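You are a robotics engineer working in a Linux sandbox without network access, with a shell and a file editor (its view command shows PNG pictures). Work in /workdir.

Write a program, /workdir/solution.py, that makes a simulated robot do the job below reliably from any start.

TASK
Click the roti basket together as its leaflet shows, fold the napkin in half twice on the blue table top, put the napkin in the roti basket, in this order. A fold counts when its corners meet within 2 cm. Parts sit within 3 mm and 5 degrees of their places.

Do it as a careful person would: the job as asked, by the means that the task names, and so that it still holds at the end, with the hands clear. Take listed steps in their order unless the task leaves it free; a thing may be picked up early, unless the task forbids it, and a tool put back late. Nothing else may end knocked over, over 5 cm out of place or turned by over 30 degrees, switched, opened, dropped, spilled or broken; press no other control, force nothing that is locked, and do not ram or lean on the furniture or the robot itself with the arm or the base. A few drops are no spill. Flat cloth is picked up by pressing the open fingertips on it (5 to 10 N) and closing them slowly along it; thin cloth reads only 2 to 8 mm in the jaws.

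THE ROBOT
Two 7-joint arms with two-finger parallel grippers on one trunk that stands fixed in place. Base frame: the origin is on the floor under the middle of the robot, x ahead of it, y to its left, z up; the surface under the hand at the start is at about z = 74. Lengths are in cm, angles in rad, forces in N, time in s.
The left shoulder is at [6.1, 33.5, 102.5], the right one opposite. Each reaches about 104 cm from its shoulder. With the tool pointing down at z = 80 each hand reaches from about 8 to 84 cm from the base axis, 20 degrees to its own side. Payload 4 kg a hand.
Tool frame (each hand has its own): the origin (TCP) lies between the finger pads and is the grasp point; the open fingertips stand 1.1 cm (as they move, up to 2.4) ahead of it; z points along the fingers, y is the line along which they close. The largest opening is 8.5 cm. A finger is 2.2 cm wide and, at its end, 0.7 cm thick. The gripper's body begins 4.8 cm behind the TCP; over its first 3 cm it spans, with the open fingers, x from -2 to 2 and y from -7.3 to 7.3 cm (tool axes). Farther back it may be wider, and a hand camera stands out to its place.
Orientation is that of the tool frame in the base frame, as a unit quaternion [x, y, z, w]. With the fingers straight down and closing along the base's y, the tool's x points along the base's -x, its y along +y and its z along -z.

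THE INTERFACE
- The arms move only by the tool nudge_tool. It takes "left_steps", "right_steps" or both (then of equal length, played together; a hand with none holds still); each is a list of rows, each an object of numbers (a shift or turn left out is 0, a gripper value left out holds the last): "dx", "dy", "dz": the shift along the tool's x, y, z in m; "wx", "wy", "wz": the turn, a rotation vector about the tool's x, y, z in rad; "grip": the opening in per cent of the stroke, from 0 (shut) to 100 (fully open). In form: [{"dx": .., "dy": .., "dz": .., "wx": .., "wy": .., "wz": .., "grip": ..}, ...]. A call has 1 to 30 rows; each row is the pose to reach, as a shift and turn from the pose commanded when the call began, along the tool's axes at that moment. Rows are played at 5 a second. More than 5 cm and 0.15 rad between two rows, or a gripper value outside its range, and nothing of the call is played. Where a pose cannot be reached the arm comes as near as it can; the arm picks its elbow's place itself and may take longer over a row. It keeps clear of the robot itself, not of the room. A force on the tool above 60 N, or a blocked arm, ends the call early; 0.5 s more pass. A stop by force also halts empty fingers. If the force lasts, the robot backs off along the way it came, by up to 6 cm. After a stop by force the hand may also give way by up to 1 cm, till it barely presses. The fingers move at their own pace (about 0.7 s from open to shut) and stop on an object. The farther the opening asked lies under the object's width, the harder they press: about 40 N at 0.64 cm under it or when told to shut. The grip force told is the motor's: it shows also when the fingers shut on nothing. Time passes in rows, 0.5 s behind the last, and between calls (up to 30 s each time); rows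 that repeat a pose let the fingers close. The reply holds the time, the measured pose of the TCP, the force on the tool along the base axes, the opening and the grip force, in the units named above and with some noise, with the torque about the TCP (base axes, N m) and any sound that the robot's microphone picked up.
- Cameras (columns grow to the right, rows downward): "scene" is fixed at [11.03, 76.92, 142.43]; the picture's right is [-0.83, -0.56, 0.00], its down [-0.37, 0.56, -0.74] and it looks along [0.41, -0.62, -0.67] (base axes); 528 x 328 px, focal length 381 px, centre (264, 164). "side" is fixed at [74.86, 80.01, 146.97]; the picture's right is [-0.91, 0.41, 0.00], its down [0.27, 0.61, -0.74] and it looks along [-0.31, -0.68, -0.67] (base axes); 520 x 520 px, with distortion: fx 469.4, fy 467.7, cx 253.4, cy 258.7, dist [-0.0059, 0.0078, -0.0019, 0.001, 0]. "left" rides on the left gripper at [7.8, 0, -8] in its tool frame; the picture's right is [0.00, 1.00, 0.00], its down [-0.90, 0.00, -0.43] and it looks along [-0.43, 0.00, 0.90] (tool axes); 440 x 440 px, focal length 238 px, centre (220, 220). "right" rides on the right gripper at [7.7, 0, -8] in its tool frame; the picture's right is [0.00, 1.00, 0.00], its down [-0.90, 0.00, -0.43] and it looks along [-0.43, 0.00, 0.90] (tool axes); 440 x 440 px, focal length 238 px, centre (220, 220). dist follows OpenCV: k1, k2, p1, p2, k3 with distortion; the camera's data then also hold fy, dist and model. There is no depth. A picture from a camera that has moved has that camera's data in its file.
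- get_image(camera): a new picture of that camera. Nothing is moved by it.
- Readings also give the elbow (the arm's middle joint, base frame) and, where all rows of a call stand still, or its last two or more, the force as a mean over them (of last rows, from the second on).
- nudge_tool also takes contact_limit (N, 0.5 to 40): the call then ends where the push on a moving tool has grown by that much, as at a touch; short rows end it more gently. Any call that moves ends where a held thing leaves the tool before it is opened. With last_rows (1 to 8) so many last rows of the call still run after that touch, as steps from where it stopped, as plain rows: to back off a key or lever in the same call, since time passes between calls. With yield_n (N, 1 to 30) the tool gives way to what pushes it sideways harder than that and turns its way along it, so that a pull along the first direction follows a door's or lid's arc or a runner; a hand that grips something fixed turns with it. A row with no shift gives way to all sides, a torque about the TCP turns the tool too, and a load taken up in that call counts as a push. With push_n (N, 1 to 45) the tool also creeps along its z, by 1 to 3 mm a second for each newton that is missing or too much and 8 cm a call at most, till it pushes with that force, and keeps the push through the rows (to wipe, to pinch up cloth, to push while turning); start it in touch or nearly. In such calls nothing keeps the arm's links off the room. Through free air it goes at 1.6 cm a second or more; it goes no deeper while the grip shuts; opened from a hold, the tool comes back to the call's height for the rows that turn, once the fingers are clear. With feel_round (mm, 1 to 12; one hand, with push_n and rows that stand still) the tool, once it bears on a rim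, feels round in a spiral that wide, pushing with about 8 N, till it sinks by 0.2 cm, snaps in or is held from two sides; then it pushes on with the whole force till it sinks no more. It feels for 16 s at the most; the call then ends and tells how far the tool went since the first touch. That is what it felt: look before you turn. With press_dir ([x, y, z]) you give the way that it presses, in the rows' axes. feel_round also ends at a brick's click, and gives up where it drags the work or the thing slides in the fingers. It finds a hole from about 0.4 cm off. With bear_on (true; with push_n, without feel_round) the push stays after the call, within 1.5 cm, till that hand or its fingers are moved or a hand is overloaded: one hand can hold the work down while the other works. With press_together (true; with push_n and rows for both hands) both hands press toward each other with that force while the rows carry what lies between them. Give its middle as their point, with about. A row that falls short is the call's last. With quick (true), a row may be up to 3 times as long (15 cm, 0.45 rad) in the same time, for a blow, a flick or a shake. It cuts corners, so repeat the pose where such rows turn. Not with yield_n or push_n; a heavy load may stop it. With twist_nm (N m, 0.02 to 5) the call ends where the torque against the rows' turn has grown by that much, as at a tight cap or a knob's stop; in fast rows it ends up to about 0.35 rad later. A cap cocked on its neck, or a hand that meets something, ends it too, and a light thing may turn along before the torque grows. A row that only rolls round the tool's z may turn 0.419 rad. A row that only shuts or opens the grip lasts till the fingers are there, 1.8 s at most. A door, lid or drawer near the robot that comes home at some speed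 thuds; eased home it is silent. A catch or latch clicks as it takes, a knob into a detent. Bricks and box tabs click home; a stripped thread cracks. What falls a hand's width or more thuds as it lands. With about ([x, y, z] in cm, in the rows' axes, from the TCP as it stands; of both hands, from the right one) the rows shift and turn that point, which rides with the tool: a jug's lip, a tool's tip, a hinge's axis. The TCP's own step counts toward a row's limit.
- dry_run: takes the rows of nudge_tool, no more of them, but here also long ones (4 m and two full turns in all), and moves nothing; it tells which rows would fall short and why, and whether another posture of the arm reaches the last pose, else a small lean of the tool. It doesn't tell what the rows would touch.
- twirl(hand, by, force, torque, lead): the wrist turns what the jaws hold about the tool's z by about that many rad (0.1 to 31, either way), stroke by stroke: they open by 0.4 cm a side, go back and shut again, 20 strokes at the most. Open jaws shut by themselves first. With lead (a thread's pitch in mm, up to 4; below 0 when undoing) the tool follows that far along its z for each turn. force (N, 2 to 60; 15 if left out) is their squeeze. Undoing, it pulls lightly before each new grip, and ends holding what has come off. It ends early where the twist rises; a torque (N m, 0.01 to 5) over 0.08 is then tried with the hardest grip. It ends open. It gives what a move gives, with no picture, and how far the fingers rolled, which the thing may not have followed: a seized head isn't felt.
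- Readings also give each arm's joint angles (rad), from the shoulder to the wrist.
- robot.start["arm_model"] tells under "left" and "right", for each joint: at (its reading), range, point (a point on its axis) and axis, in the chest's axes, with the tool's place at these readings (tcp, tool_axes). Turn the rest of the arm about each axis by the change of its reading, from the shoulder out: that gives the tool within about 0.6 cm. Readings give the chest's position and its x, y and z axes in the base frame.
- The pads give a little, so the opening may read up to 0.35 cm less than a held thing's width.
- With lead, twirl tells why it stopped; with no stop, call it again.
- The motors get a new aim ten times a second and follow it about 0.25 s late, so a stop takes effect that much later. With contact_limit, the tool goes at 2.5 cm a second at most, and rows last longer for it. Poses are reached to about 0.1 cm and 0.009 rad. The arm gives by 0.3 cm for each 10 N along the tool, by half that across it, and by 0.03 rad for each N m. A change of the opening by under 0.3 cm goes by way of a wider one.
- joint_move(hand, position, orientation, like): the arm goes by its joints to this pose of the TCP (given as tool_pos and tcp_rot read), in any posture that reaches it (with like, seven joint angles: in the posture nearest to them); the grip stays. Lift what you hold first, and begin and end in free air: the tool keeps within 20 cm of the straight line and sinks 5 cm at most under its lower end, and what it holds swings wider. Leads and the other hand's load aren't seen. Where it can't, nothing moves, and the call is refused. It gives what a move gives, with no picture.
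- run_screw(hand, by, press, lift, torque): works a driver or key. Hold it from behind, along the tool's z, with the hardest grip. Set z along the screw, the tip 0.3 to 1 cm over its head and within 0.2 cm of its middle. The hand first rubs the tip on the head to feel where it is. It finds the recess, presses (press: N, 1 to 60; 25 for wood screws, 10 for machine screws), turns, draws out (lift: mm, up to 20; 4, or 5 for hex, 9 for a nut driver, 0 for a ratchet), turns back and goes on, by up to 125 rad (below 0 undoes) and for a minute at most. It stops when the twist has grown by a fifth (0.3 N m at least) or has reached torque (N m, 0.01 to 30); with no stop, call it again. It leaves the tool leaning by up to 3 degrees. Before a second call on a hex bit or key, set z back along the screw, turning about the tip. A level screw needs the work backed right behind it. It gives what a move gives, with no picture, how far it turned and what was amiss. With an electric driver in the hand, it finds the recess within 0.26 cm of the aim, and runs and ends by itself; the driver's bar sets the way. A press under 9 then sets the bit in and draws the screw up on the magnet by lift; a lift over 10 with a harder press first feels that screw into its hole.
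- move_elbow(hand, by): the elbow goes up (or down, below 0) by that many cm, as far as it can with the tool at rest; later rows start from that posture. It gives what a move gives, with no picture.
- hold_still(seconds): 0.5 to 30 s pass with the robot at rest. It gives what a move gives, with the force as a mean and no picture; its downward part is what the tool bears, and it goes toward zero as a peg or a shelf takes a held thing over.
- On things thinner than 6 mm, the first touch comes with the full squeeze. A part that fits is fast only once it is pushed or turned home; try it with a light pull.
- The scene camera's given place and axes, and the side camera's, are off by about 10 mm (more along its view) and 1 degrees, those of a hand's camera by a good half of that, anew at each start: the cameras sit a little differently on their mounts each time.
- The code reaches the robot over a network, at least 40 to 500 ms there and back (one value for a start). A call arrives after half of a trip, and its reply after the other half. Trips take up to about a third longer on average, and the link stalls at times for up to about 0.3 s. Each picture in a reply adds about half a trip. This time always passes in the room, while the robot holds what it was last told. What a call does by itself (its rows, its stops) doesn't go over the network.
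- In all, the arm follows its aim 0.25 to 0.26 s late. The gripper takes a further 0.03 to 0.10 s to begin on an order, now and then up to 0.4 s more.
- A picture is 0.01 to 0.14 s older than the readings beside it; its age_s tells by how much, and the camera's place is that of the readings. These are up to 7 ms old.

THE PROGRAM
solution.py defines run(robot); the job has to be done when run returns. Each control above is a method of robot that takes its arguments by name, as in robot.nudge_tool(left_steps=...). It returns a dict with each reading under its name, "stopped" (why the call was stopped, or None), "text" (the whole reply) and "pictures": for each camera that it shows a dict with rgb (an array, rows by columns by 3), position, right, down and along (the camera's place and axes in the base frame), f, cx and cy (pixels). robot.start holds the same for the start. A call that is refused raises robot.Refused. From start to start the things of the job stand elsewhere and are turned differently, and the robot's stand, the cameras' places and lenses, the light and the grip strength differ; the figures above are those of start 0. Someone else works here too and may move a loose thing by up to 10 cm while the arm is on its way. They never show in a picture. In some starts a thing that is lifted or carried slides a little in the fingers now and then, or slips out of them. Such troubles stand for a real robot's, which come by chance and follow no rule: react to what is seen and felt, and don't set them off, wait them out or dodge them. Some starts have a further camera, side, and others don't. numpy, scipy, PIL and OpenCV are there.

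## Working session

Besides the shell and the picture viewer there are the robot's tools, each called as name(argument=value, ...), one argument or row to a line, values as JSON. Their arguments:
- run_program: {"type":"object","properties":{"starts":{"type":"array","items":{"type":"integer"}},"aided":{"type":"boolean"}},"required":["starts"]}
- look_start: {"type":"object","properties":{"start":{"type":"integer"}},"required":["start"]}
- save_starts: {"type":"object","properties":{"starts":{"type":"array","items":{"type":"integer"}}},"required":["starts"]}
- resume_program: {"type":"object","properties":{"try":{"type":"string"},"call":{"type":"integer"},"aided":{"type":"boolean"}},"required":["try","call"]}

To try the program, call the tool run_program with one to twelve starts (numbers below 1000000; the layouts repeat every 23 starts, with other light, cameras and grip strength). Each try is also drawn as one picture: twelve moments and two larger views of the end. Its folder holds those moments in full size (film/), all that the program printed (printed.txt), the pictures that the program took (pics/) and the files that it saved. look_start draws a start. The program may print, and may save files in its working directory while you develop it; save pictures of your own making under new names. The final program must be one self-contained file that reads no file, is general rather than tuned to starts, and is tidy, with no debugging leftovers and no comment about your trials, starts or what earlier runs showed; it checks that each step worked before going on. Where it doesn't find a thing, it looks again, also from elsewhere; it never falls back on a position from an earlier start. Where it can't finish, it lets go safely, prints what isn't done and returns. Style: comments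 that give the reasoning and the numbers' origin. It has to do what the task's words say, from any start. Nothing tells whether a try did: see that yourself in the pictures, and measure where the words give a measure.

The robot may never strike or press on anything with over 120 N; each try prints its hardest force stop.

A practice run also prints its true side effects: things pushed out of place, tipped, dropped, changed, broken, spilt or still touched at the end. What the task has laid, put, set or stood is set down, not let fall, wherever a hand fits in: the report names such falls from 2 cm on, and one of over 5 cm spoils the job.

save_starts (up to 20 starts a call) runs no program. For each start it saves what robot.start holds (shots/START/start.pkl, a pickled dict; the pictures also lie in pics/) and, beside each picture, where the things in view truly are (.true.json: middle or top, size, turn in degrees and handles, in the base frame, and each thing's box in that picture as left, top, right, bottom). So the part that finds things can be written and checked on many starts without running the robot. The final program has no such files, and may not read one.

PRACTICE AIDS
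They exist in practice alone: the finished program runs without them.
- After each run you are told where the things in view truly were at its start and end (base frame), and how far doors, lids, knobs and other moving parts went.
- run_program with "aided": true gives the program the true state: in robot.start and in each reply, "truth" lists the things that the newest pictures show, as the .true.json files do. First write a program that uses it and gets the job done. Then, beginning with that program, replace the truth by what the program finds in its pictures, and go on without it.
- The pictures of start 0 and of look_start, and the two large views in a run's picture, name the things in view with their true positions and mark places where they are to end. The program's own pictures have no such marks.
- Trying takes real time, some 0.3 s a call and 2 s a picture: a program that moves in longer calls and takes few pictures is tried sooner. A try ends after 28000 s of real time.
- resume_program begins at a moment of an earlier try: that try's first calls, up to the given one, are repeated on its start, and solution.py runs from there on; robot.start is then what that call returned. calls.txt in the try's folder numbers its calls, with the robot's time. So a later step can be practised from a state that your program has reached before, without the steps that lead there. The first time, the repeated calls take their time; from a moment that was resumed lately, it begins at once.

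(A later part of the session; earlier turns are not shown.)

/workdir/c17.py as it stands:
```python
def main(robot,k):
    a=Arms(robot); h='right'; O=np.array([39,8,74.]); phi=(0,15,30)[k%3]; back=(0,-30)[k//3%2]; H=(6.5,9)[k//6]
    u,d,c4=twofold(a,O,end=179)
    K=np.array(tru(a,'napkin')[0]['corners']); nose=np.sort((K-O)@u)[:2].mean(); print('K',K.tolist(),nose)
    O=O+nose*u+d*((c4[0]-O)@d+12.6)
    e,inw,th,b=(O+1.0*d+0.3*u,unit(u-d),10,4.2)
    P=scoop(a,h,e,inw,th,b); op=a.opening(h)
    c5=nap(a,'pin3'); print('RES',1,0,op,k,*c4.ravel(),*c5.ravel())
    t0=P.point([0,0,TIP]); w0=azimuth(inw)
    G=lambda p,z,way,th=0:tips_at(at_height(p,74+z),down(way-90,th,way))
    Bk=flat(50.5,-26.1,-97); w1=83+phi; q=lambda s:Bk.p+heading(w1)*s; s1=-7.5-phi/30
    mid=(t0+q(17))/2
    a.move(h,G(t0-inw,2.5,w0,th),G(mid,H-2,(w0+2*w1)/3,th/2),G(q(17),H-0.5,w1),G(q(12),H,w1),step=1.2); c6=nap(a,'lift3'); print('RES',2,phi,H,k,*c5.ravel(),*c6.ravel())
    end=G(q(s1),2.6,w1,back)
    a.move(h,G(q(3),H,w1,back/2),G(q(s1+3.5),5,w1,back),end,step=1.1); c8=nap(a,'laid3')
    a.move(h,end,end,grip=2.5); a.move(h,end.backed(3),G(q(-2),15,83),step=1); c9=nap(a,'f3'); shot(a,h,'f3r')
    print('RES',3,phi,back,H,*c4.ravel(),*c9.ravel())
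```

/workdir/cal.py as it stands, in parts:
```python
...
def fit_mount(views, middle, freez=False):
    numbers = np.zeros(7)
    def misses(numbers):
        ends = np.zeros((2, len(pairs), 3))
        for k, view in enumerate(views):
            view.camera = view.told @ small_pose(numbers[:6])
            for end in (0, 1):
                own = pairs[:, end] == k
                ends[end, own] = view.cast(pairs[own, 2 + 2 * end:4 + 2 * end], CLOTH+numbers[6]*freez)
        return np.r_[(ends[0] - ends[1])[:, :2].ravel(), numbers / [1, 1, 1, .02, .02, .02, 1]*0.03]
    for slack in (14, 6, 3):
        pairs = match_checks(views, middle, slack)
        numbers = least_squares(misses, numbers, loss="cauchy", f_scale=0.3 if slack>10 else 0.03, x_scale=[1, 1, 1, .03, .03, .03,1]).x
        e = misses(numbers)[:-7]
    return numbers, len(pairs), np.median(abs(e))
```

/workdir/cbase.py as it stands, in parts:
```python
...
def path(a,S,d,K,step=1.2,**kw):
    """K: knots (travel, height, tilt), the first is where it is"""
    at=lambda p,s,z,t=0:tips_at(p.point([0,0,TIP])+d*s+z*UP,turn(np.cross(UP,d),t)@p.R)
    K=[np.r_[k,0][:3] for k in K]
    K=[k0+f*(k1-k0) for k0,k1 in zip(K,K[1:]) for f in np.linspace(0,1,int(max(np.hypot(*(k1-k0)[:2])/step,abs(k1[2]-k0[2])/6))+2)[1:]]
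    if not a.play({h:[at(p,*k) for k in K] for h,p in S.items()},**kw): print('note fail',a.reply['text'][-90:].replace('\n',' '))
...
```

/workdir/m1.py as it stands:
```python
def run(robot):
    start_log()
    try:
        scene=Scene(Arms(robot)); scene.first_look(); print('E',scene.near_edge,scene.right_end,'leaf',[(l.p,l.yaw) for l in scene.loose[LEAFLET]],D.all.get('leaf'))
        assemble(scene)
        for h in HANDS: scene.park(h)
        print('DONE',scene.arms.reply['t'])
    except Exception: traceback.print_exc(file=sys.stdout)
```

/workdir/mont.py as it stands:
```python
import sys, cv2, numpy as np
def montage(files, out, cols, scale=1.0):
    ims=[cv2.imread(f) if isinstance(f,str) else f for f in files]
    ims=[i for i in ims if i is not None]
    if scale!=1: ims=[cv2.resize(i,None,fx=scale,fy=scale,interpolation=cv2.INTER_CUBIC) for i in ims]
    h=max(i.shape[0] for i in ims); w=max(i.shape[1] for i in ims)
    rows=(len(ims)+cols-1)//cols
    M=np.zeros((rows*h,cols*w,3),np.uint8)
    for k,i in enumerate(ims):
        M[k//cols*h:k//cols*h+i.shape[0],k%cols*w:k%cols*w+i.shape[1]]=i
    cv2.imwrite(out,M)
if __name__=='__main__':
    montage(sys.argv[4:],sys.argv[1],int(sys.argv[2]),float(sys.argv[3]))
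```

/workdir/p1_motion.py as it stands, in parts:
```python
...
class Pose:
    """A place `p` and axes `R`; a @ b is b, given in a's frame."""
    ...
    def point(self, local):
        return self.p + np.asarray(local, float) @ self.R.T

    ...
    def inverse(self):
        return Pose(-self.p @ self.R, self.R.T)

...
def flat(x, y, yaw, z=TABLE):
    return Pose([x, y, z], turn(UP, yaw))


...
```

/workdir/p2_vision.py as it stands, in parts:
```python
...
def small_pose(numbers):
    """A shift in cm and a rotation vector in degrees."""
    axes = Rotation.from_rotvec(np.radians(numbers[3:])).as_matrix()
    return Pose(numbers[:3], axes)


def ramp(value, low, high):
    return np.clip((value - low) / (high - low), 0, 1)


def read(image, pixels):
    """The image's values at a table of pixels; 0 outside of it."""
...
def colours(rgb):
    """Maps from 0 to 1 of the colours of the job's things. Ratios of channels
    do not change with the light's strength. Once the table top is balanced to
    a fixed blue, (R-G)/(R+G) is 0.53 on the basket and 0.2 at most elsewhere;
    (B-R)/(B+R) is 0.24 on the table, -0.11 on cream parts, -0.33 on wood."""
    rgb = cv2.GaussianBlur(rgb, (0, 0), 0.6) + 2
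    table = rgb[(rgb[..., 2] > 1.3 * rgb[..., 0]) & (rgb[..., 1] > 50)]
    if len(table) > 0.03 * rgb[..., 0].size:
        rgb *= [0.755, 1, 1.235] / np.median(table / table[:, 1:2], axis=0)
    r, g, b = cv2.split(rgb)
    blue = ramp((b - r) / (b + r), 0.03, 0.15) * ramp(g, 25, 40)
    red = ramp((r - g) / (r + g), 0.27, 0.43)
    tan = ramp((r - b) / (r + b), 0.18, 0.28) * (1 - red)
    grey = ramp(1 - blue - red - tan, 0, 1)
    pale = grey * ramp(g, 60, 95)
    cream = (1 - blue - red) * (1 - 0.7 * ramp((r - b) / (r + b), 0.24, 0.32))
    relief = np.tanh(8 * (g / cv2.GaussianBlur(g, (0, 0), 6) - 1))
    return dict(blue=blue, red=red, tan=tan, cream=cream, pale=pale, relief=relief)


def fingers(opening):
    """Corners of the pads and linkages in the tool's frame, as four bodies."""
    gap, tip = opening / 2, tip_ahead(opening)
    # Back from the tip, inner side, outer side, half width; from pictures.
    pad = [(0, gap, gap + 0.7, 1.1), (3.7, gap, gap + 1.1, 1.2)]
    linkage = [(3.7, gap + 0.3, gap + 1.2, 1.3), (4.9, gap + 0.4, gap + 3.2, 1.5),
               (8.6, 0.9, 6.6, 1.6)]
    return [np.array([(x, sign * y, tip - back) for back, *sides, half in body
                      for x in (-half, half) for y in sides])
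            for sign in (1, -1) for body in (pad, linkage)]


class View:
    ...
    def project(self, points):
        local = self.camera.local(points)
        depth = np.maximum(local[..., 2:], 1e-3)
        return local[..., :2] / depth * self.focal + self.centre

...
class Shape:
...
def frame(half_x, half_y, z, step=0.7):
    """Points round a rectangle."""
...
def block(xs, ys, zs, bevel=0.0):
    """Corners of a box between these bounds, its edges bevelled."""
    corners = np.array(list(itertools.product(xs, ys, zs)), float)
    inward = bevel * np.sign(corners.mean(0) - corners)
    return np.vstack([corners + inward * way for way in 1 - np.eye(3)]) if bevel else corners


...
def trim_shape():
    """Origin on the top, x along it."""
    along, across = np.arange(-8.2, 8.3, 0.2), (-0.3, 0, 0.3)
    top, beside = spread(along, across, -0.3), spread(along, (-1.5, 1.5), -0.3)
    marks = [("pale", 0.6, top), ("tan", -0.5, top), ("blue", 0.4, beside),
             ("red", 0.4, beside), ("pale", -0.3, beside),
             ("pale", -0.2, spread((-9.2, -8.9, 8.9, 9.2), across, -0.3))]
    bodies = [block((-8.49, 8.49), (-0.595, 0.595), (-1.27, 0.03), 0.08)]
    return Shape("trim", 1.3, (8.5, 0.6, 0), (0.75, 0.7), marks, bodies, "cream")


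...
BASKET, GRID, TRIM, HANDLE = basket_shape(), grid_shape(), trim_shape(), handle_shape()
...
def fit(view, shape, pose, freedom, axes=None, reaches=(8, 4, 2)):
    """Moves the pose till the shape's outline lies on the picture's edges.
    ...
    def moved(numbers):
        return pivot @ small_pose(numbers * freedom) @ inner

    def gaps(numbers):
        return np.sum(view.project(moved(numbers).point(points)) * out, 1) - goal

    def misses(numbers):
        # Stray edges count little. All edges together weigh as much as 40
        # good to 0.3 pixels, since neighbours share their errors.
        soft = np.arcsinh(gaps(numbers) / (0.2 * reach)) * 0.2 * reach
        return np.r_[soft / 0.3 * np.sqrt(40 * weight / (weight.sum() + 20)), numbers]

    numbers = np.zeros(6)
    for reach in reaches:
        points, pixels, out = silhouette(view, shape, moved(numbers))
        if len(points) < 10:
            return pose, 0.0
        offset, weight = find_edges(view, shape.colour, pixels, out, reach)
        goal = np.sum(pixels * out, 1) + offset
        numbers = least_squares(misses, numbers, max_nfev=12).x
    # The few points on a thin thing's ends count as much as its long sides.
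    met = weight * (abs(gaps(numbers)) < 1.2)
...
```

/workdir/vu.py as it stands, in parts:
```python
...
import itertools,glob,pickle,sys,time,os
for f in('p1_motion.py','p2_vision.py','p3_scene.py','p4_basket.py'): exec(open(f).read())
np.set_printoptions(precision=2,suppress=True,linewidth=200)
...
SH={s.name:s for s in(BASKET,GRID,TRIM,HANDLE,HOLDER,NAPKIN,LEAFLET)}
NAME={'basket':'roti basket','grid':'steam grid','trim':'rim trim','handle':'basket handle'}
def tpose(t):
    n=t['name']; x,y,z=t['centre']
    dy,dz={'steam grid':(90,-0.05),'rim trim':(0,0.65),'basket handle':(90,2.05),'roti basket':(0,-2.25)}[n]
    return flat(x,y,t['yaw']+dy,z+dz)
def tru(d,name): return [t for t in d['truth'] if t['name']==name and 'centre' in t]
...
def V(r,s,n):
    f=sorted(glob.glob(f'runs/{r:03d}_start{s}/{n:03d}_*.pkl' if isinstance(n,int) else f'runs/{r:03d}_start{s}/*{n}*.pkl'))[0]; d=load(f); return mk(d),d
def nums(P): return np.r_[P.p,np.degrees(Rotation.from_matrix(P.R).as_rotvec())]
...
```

View /workdir/v/a.png

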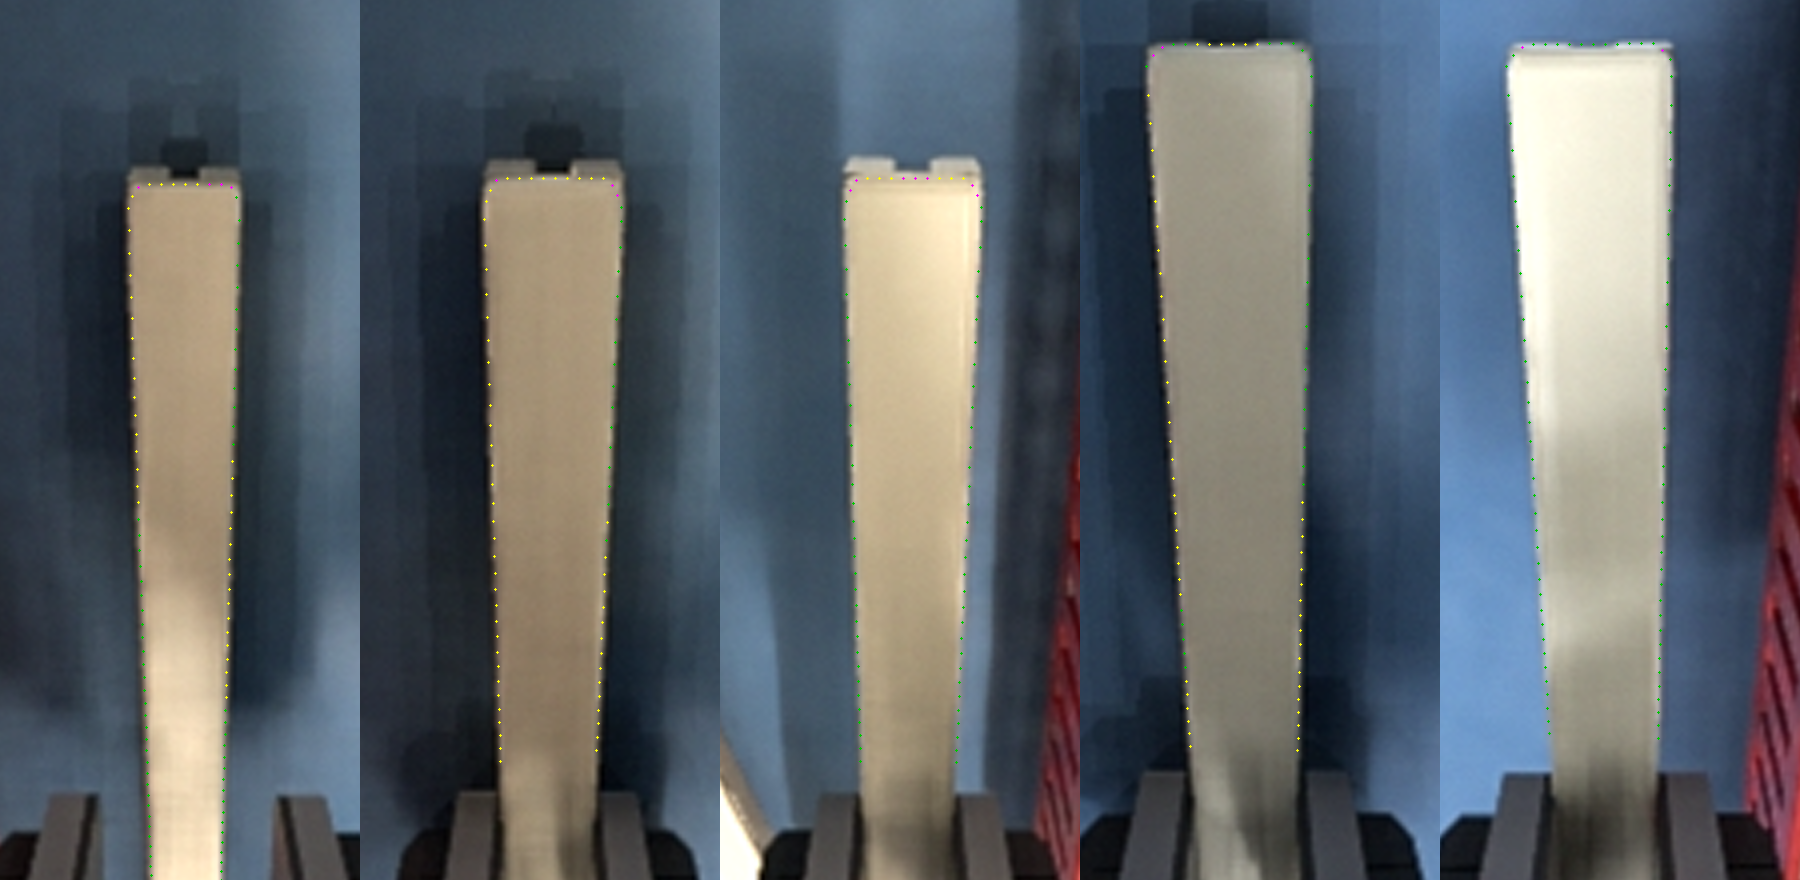

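```bash
cd /workdir && python - <<'EOF'
s=open('p2_vision.py').read()
s=s.replace('''    cream = (1 - blue - red) * (1 - 0.7 * ramp((r - b) / (r + b), 0.24, 0.32))
''','''    # Warm light turns a cream part nearly tan, and its shaded side is dim.
    cream = (1 - blue - red) * (1 - 0.7 * ramp((r - b) / (r + b), 0.24, 0.32)) * ramp(g, 30, 50)
''')
s=s.replace('''    grey = ramp(1 - blue - red - tan, 0, 1)
    pale = grey * ramp(g, 60, 95)''','''    pale = ramp(1 - blue - red - tan, 0, 1) * ramp(g, 60, 95)''')
s=s.replace('''    bodies = [block((-8.49, 8.49), (-0.595, 0.595), (-1.27, 0.03), 0.08)]
''','''    bodies = [block((-8.5, 8.5), (-0.6, 0.6), (-0.6, 0.02), 0.08)]
    bodies += [block((-8.5, 8.5), (0.2 * lip, 0.59 * lip), (-1.3, -0.3)) for lip in (-1, 1)]
''').replace('"""Origin on the top, x along it."""','"""Origin on the top, x along it. It is a channel, open below."""')
s=s.replace('''"""Corners of the pads and linkages in the tool's frame, as four bodies."""''','''"""Corners of the palm, the pads and the linkages in the tool's frame."""''')
s=s.replace('''    return [np.array([(x, sign * y, tip - back) for back, *sides, half in body
                      for x in (-half, half) for y in sides])
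            for sign in (1, -1) for body in (pad, linkage)]''','''    palm = block((-2, 2), (-3, 3), (-7, -5.3))
    return [palm] + [np.array([(x, sign * y, tip - back) for back, *sides, half in body
                               for x in (-half, half) for y in sides])
                     for sign in (1, -1) for body in (pad, linkage)]''')
s=s.replace('''        return pivot @ small_pose(numbers * freedom) @ inner
''','''        return pivot @ small_pose(numbers[:6] * freedom) @ inner
''').replace('''        return np.sum(view.project(moved(numbers).point(points)) * out, 1) - goal
''','''        # Blur and light swell or shrink the whole outline by about 0.25 pixels.
        return np.sum(view.project(moved(numbers).point(points)) * out, 1) + 0.25 * numbers[6] - goal
''').replace("numbers = np.zeros(6)\n    for reach","numbers = np.zeros(7)\n    for reach")
open('p2_vision.py','w').write(s)
EOF
cat > t24.py <<'EOF'
exec(open('vu.py').read())
for f in sorted(glob.glob('runs/036_start*/*pick*.pkl')):
    n=int(os.path.basename(f)[:3]); s=int(f.split('start')[1].split('/')[0])
    if not glob.glob(f'runs/036_start{s}/{n+1:03d}_meas*'): continue
    a,da=V(36,s,n+1); sh=SH[da['held'][0]]
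    if sh.name not in sys.argv: continue
    p,dp=V(36,s,n); q,dq=V(36,s,n-1); P=Pose(*dq['fit_'+sh.name][0]); P=flat(*P.p[:2],P.yaw,74+sh.rest)
    P,s0=fit(q,sh,P,[1,1,.02,.05,.05,5]); P,s1=fit(p,sh,P,[0.3, 0.3, 0.02, 2. if sh is HANDLE else .05, 0.05, 3]); h0=p.camera.inverse()@P
    P0=a.camera@h0; roll=2. if sh is HANDLE else .3
    T,st=fit(a,sh,P0,[0.05, 0.03, 0.05, roll, 0.5, 0.3],a.tool.R,(4,2)); L,sl=fit(a,sh,P0,[0.4, 0.03, 0.4, 2*roll, 3, 0.5],a.tool.R)
    print(s,n,f'{s0:.2f} {s1:.2f} {st:.2f} {sl:.2f}',nums(P0.inverse()@T),nums(P0.inverse()@L),min(tru(da,NAME[sh.name]),key=lambda t:np.linalg.norm(tpose(t).p-T.p))['tilt'])
EOF
python t24.py trim; echo; python t24.py handle; W=220 ./L 036 10 0 | grep -v "sight\|refine grid" | tail -42
```

```text
16 40 1.00 0.93 0.93 0.92 [ 0.   -0.    0.01 -0.    0.16  0.02] [ 0.   -0.    0.01 -0.01  0.17  0.03] 0
16 46 0.99 0.95 0.71 0.72 [ 0.05  0.01 -0.01  0.02  0.91  0.12] [0.18 0.01 0.01 0.09 2.61 0.13] 0
18 38 0.98 0.91 0.97 0.96 [-0.   -0.    0.02 -0.07  0.09 -0.08] [ 0.   -0.    0.05 -0.24  0.27 -0.09] 0
18 49 1.00 0.90 0.90 0.90 [ 0.01 -0.01  0.01 -0.05  0.1  -0.02] [ 0.02 -0.    0.04 -0.24  0.32 -0.01] 1
2 36 1.00 0.96 0.95 0.95 [ 0.   -0.    0.01 -0.06  0.06 -0.  ] [ 0.   -0.    0.01 -0.2   0.04  0.  ] 0
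2 42 0.75 0.98 0.93 0.99 [ 0.03  0.    0.02 -0.04  0.38  0.07] [ 0.17  0.01  0.18 -0.23  2.99  0.02] 0
4 36 1.00 0.92 0.57 0.56 [-0.02 -0.01  0.   -0.   -0.19 -0.07] [-0.01 -0.01 -0.03 -0.01  0.26 -0.05] 0
6 45 1.00 0.91 0.93 0.97 [ 0.   -0.   -0.    0.04  0.38 -0.05] [ 0.01  0.    0.09  0.22  1.22 -0.1 ] 0
6 51 1.00 0.98 0.94 0.99 [ 0.02  0.01  0.01 -0.03  0.43 -0.13] [ 0.09  0.01  0.14 -0.09  2.37 -0.19] 0
7 33 1.00 0.97 0.97 0.98 [ 0.   -0.    0.01  0.05  0.1  -0.  ] [ 0.01 -0.    0.02  0.26  0.07 -0.01] 0
7 42 1.00 0.86 0.61 0.72 [-0.01 -0.    0.01  0.05 -0.23  0.02] [-0.01 -0.01  0.23  0.12  0.54  0.04] 0
9 45 0.98 0.94 0.95 0.95 [0.01 0.   0.06 0.02 0.46 0.03] [ 0.03  0.02  0.19 -0.2   1.29 -0.01] 0
9 54 1.00 0.89 0.89 0.93 [-0.   -0.    0.02  0.11 -0.14 -0.1 ] [ 0.   -0.01  0.07  0.32 -0.43 -0.13] 1

16 55 0.68 0.59 0.75 0.76 [-0.02  0.02  0.02  0.36 -0.52  0.44] [-0.06  0.02  0.04  0.38 -1.    0.56] 3
16 74 0.64 0.68 0.94 0.96 [ 0.03 -0.03  0.05 -0.03  0.   -0.21] [ 0.04 -0.04  0.09  0.   -0.13 -0.23] 1
18 58 0.64 0.67 0.92 0.89 [ 0.01 -0.03  0.03  0.58  0.02  0.47] [ 0.03 -0.04  0.07  0.35  0.09  0.54] 0
6 60 0.46 0.38 0.85 0.88 [ 0.01 -0.03  0.03 -0.51 -0.02 -0.22] [ 0.02 -0.03  0.03 -0.55  0.07 -0.2 ] 1
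6 72 0.65 0.68 0.91 0.89 [ 0.01  0.01  0.02 -0.88  0.02 -0.08] [-0.01  0.01  0.03 -1.02 -0.42 -0.06] 4
7 51 0.70 0.60 0.76 0.75 [-0.05  0.02  0.04  0.18 -0.28  0.63] [-0.1   0.    0.08  0.25 -0.9   0.58] 1
7 74 0.68 0.72 0.93 0.92 [ 0.   -0.02  0.03  0.39 -0.09  0.38] [ 0.   -0.02  0.06  0.27 -0.27  0.37] 1
9 63 0.73 0.63 0.62 0.74 [ 0.01  0.05 -0.03 -0.29 -0.74 -1.38] [-0.07  0.03 -0.05  0.02 -4.62 -1.61] 5
#### 10
mount left [-0.3   0.21  1.12  0.52 -0.32 -0.48] 42.7
mount right [ 0.2  -0.38 -0.83 -0.21 -0.43 -0.04] 67.0
    ! l 85.1 [ 27.28  46.21 106.02] F [-0.9, 0.1, -0.6] S 1 (right hand): the arm was blocked (upper arm on something outside); the c
                              ~~~~~~~~~~~~~~~~^^
<run_path>.Trouble: the left hand did not get there: S 1 (right hand): the arm was blocked (upper arm on something outside); the commanded pose is now the measured one
#### 0
mount left [ 0.55  0.84  0.25 -0.24  0.54  0.05] 45.1
mount right [-0.3   0.28  0.96  0.62  0.02 -0.37] 68.6
E 35.0 -69.0 leaf [(array([76.08,  4.04, 74.  ]), (89.99999999999999))] {'name': 'roti basket leaflet', 'centre': [86.2, 4.4, 87.3], 'size': [42.0, 19.3, 26.5], 'yaw': -90.0, 'tilt': 0, 'foot_top_z': [74.0, 100.5]}
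== grid   right t 88 cost  0.58 at [49.2 22.5]    1 lean x 12 y  0 cam    1->  -3 to [ 57.9 -32.8  75.2]   -3 
   018 pick grid sup 0.98 moved 0.25 err [-0.06 -0.07 -0.13] 0.4 tilt 0.0/0
   grip 0.41 36.0
   019 held [0.97, 0.96, 0.96, 0.96, 0.96, 0.96] change [-0.    0.    0.   -0.17  0.01 -0.07] err [-0.04 -0.11 -0.04] 0.7 tilt 0.2/0
   020 refine basket sup 0.74 moved 0.12 err [0.09 0.11 0.02] -0.2 tilt 0.0/0
RES grid OK short 0.08->0.08 F [-0.3, 0.4, 2.3] true [ 0.15 -0.24  0.2 ] -1 tilt 2
== grid   left  t 134 cost  1.24 at [48.8 42. ]   69 lean x -0 y -0 cam   69->   0 to [49.  20.  74.8]    0 STOP
   024 pick grid sup 0.96 moved 0.08 err [0.15 0.02 0.  ] 0.4 tilt 0.0/0
   grip 0.38 36.1
== grid   right t 163 cost  0.46 at [49. 20.]    0 lean x 12 y  0 cam    0->  -3 to [ 57.4 -43.   75.2]   -3 
   027 pick grid sup 0.98 moved 0.18 err [ 0.02 -0.08 -0.  ] 0.8 tilt 0.0/0
   grip 0.38 36.2
   028 held [0.88, 0.87, 0.87, 0.84, 0.88, 0.88] change [-0.01  0.01  0.01 -0.01 -0.06 -0.  ] err [ 0.01 -0.07 -0.12] 0.1 tilt 0.2/0
   029 refine basket sup 1.00 moved 0.13 err [-0.03 -0.05 -0.  ] 0.4 tilt 0.0/0
    ! r 201.7 [ 57.2  -43.03  78.25] F [0.2, 0.3, 1.6] S 6 (right hand):  by as much as was asked; the commanded pose now lies on th
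RES grid NO short 0.24->0.24 F [0.2, 0.3, 1.6] true [ 0.07 -0.05  0.3 ] 1 tilt 4
   031 held [0.91, 0.92, 0.92, 0.93, 0.92, 0.92] change [ 0.01  0.06 -0.02  1.46 -0.12  0.37] err [-0.04 -0.11 -0.15] -0.2 tilt 1.5/3
   032 refine basket sup 0.66 moved 0.05 err [-0.07 -0.05 -0.02] 0.5 tilt 0.0/0
    ! r 217.1 [ 57.06 -42.95  77.97] F [0.7, 0.4, 0.7] S 5 (right hand):  by as much as was asked; the commanded pose now lies on th
RES grid OK short -0.01->-0.01 F [0.7, 0.4, 0.7] true [-0.03 -0.06  0.1 ] 0 tilt 0
== trim   right t 221 cost  0.00 at [ 43.8 -29.9]   91 lean x -0 y -0 cam  -89-> -93 to [ 67.8 -38.3  78.9]   87 
   034 refine trim sup 1.00 moved 0.03 err [-0.03  0.1   0.02] 0.1 tilt 0.0/0
   035 refine trim sup 0.99 moved 0.07 err [-0.05  0.12 -0.03] 0.1 tilt 0.1/0
    ! r 231.0 [ 43.87 -29.82  77.63] F [0.2, -0.4, 0.6] S 5 (right hand):  by as much as was asked; the commanded pose now lies on th
   grip 0.3 35.1
the fingers missed a trim; looking again
== trim   left  t 240 cost  8.26 at [ 42.8 -29.9]   93 lean x 20 y -9 cam  -90-> -90 to [ 39.  -16.   75.3]   90 STOP
   037 refine trim sup 0.98 moved 0.04 err [ 0.05 -0.13  0.01] 0.1 tilt 0.0/0
   038 refine trim sup 0.75 moved 0.06 err [ 0.06 -0.15 -0.04] 0.1 tilt 0.0/0
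    ! l 257.6 [ 41.57 -29.68  80.35] F [0.0, 0.2, 1.7] S 1 (left hand): the arm was blocked (hand on something outside); the command
<run_path>.Trouble: the left hand did not get there: S 1 (left hand): the arm was blocked (hand on something outside); the commanded pose is now the measured one
```

```bash
cd /workdir && ls && wc -l p*.py dev2.py m1.py cbase.py c17.py && cat build.sh && cat p1_motion.py
```

```text
L
a.png
a1.py
a2.py
base.py
build.sh
c1.py
c10.py
c11.py
c12.py
c13.py
c14.py
c15.py
c16.py
c17.py
c2.py
c3.py
c4.py
c5.py
c6.py
c7.py
c8.py
c9.py
cal.py
caltest.py
cbase.py
cl.py
crop.py
dev.py
dev2.py
last.sh
lg.py
m1.py
mm.py
mock.py
mocka.py
mockb.py
mont.py
old
p1_motion.py
p2_old.py.txt
p2_vision.py
p3_scene.py
p4_basket.py
p6_main.py
pics
pin.py
r8.py
r9.py
runs
shots
solution.py
start0
t1.py
t2.py
t20.py
t21.py
t22.py
t23.py
t24.py
t3.py
t4.py
t5.py
t6.py
tab.py
v
vt.py
vu.py
  292 p1_motion.py
  439 p2_vision.py
  197 p3_scene.py
  358 p4_basket.py
   18 p6_main.py
   15 pin.py
   75 dev2.py
    8 m1.py
  116 cbase.py
   17 c17.py
 1535 total
#!/bin/sh
# build.sh [dev main]: without arguments the final program
cd /workdir
if [ -n "$1" ]; then cat p1_*.py p2_*.py p3_*.py p4_*.py $(ls p5_*.py 2>/dev/null) p6_*.py dev2.py $1 > solution.py
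else cat p[1-6]_*.py | grep -v '#DEV' > solution.py; fi
python -c "compile(open('solution.py').read(),'s','exec')" && wc -l solution.py
import itertools
from collections import namedtuple

import cv2
import numpy as np
from scipy.optimize import least_squares
from scipy.spatial.transform import Rotation

HANDS = ("left", "right")
UP = np.array([0.0, 0.0, 1.0])
TABLE = 74.0            # height of the table top, from the task sheet
TIP = 2.42              # nearly shut fingertips ahead of the TCP, by touch
STROKE = 8.53           # opening at grip 100
ROW_SHIFT = 4.5         # a row may shift 5 cm and turn 0.15 rad
ROW_TURN = 0.14
REACH = 72.0            # shoulder to wrist: 73.5 stretched, less a reserve
CAMERA = np.array([7.7, 0, -8])     # a hand's camera in the tool's frame,
SIGHT = np.array([-0.43, 0, 0.9])   # and the way it looks
CRUISE = 91.0           # the open fingers then clear the basket's handles


class Trouble(Exception):
    """A step did not work."""


class Mishap(Trouble):
    """A thing is not where it was thought to be; a new look may mend that."""


# ------------------------------------------------------------------ geometry

def unit(v):
    return np.asarray(v, float) / np.linalg.norm(v)


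def heading(degrees):
    a = np.radians(degrees)
    return np.array([np.cos(a), np.sin(a), 0.0])


def azimuth(v):
    return np.degrees(np.arctan2(v[1], v[0]))


def wrap(degrees, period=360.0):
    return (degrees + period / 2) % period - period / 2


def turn(axis, degrees):
    return Rotation.from_rotvec(unit(axis) * np.radians(degrees)).as_matrix()


def at_height(p, z):
    return np.array([p[0], p[1], z])


def down(side, lean=0.0, toward=None):
    """Tool axes with the fingers down and the camera on the azimuth `side`.

    The fingers then swing by `lean` degrees to the azimuth `toward`, which is
    the camera's side if left out."""
    x = heading(side)
    axes = np.column_stack([x, np.cross(-UP, x), -UP])
    way = x if toward is None else heading(toward)
    return turn(np.cross(way, UP), lean) @ axes


class Pose:
    """A place `p` and axes `R`; a @ b is b, given in a's frame."""

    def __init__(self, p, R):
        self.p, self.R = np.array(p, float), np.array(R, float)

    def __matmul__(self, other):
        return Pose(self.point(other.p), self.R @ other.R)

    def point(self, local):
        return self.p + np.asarray(local, float) @ self.R.T

    def local(self, point):
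        return (np.asarray(point, float) - self.p) @ self.R

    def inverse(self):
        return Pose(-self.p @ self.R, self.R.T)

    def shifted(self, by):
        return Pose(self.p + by, self.R)

    def backed(self, cm):
        return self.shifted(-cm * self.R[:, 2])

    @property
    def yaw(self):
        return azimuth(self.R[:, 0])


def flat(x, y, yaw, z=TABLE):
    return Pose([x, y, z], turn(UP, yaw))


def tip_ahead(opening):
    """The fingertips draw back as the fingers open (measured by touch)."""
    return np.interp(opening, [1.7, 3.0, 5.1, STROKE], [TIP, 2.35, 2.06, 1.08])


def tips_at(point, axes):
    return Pose(point, axes).backed(TIP)


def between(a, b, step=ROW_SHIFT, extra_turns=0, rows=1):
    """Poses on the straight way from a to b. The tool's z swings the short
    way; the roll about it can take whole turns more or less."""
    normal = np.cross(a.R[:, 2], b.R[:, 2])
    sine = np.linalg.norm(normal)
    swing = normal / max(sine, 1e-9) * np.arctan2(sine, a.R[:, 2] @ b.R[:, 2])
    swung = Rotation.from_rotvec(swing).as_matrix() @ a.R
    roll = Rotation.from_matrix(swung.T @ b.R).as_rotvec()[2]
    roll += 2 * np.pi * extra_turns
    count = max(rows, np.linalg.norm(b.p - a.p) / step,
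                np.hypot(np.linalg.norm(swing), roll) / ROW_TURN)
    count = int(np.ceil(count))
    return [Pose(a.p + (b.p - a.p) * f,
                 Rotation.from_rotvec(swing * f).as_matrix() @ a.R
                 @ Rotation.from_rotvec([0, 0, roll * f]).as_matrix())
            for f in np.arange(1, count + 1) / count]


# ---------------------------------------------------------------------- arms

class Arms:
    """Moves the hands to poses in the base frame."""

    def __init__(self, robot):
        self.robot = robot
        self.reply = robot.start
        self.aim = {hand: self.pose(hand) for hand in HANDS}
        self.shoulder, self.roll_sign = {}, {}
        for hand in HANDS:
            model = robot.start["arm_model"][hand]
            joint = np.array(model["point"])
            self.shoulder[hand] = joint[1] + robot.start["chest position"]
            self.upper_arm = np.linalg.norm(joint[3] - joint[1])
            self.forearm = np.linalg.norm(joint[5] - joint[3])
            self.hand_length = np.linalg.norm(model["tcp"] - joint[5])
            # The right arm counts its last joint the other way round.
            self.roll_sign[hand] = np.sign(np.dot(model["axis"][6], -UP))

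    def pose(self, hand):
        axes = Rotation.from_quat(self.reply[hand + "_tcp_rot"]).as_matrix()
        return Pose(self.reply[hand + "_tool_pos"], axes)

    def opening(self, hand):
        return self.reply[hand + "_opening"]

    def posture(self, hand, pose):
        """Shoulder-to-wrist distance, wrist bend and wrist roll (degrees) of
        the arm at this pose, with the elbow straight up."""
        wrist = pose.backed(self.hand_length).p
        span = np.linalg.norm(wrist - self.shoulder[hand])
        along = (wrist - self.shoulder[hand]) / span
        a, b = self.upper_arm, self.forearm
        d = np.clip(span, a - b + 0.1, a + b - 0.1)
        foot = (a * a - b * b + d * d) / (2 * d)
        rise = unit(UP - along * along[2]) * np.sqrt(a * a - foot * foot)
        fore = unit((d - foot) * along - rise) @ pose.R
        return span, np.degrees(np.arccos(fore[2])), -azimuth(fore)

    def strain(self, hand, pose):
        """Near 0 for an easy pose, over 1 for one at the arm's limits."""
        span, bend, roll = self.posture(hand, pose)
        # The elbow folds to 24 cm, the wrist bends 117 and rolls 175 degrees;
        # past 150 the arm swings its elbow far out to spare the wrist.
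        # A nearly straight wrist has to spin fast for a small move.
        return max((span - REACH + 6) / 6, (31 - span) / 5, (bend - 102) / 12,
                   (25 - bend) / 18, (abs(roll) - 110) / 45, 0.0)

    def unwind(self, hand, pose):
        """Goes by the joints to a pose in free air, ending elbow up."""
        span, bend, roll = self.posture(hand, pose)
        way = azimuth(pose.backed(self.hand_length).p - self.shoulder[hand])
        sign = self.roll_sign[hand]
        like = np.radians([-sign * way, 35, 0, 75, 0, bend, sign * roll])
        self.reply = self.robot.joint_move(
            hand=hand, position=pose.p.tolist(), like=like.tolist(),
            orientation=Rotation.from_matrix(pose.R).as_quat().tolist())
        self.aim[hand] = self.pose(hand)

    def route(self, hand, goals, step=ROW_SHIFT):
        """Poses through the goals, rolling the way that the wrist can go."""
        here = self.pose(hand)
        joint = self.reply[hand + "_joint angles"][6] * self.roll_sign[hand]
        roll = np.degrees(joint)
        roll += wrap(self.posture(hand, here)[2] - roll)
        poses = []
        for goal in goals:
            for pose in between(here, goal):
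                roll += wrap(self.posture(hand, pose)[2] - roll)
            # A little overwinding is better than a whole turn on a short way.
            turns = -round(roll / 360) if abs(roll) > 190 else 0
            poses += between(here, goal, step, turns)
            here, roll = goal, roll + 360 * turns
        return poses

    def nudge(self, **arguments):
        self.reply = self.robot.nudge_tool(**arguments)
        self.aim = {hand: self.pose(hand) for hand in HANDS}

    def play(self, paths, grip=None, **options):
        """Runs the hands through lists of poses of equal length. Returns
        whether they got to the end."""
        count = len(next(iter(paths.values())))
        done = 0
        while done < count:
            # 21 rows turn less than half a turn, so no rotation vector flips.
            batch = min(21, count - done)
            starts = {hand: self.aim[hand] for hand in paths}
            lead = max(len(between(starts[h], paths[h][done])) for h in paths)
            if lead > 1:
                batch = 1
            steps, ends = {}, {}
            for hand, start in starts.items():
                poses = between(start, paths[hand][done], rows=lead)
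                poses = (poses + paths[hand][done + 1:done + batch])[:21]
                steps[hand + "_steps"] = [self.row(start, pose, grip)
                                          for pose in poses]
                ends[hand] = poses[-1]
            self.nudge(**steps, **options)
            if self.reply["stopped"] or "out of reach" in self.reply["text"]:
                return False
            # Rows count from the commanded pose, which each move misses anew
            # by about 0.05 cm. So the readings correct it only by a quarter.
            for hand, end in ends.items():
                told = self.pose(hand)
                if np.linalg.norm(told.p - end.p) < 0.25 and "push_n" not in options:
                    self.aim[hand] = between(end, told, rows=4)[0]
            done += batch if lead <= 21 else 0
        return True

    @staticmethod
    def row(start, pose, grip):
        step = start.inverse() @ pose
        numbers = [*step.p / 100, *Rotation.from_matrix(step.R).as_rotvec()]
        row = dict(zip(("dx", "dy", "dz", "wx", "wy", "wz"), map(float, numbers)))
        if grip is not None:
            row["grip"] = float(min(100, 100 * grip / STROKE))
        return row

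    def move(self, hand, *goals, step=ROW_SHIFT, **options):
        return self.play({hand: self.route(hand, goals, step)}, **options)

    def move_both(self, goals, step=ROW_SHIFT, **options):
        """Straight to the goals, all hands in the same time."""
        rows = max(len(between(self.pose(h), g, step)) for h, g in goals.items())
        return self.play({h: between(self.pose(h), g, step, rows=rows)
                          for h, g in goals.items()}, **options)

    def grip(self, hands, opening):
        row = {"grip": float(min(100, 100 * opening / STROKE))}
        aim = self.aim
        self.nudge(**{hand + "_steps": [row] for hand in hands})
        if not self.reply["stopped"]:
            self.aim = aim

    def go(self, hand, *goals, **options):
        """A move through free air, which has to succeed."""
        if not self.move(hand, *goals, **options):
            self.fail(hand)

    def fail(self, hand):
        why = self.reply["stopped"] or "the pose is out of reach"
        if "left the tool" in why:
            raise Mishap("it slipped out of the fingers")
        raise Trouble(f"the {hand} hand did not get there: {why}")

    def travel(self, hand, goal, grip=None):
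        """To a pose by way of the air above the things. Backing along a
        leaning tool, unlike rising, takes the wrist toward the shoulder."""
        def raised(pose):
            return pose.backed(max(0, (pose.p[2] - CRUISE) / pose.R[2, 2]))

        if self.move(hand, raised(self.pose(hand)), raised(goal), goal, grip=grip):
            return
        if not self.reply["stopped"]:
            # The arm has drifted into a posture that doesn't reach the goal.
            self.go(hand, raised(self.pose(hand)))
            self.unwind(hand, raised(goal).backed(5))
            return self.go(hand, goal, grip=grip)
        self.fail(hand)

    def heard(self, sound):
        return any("heard" in line and sound in line
                   for line in self.reply["text"].splitlines())
```

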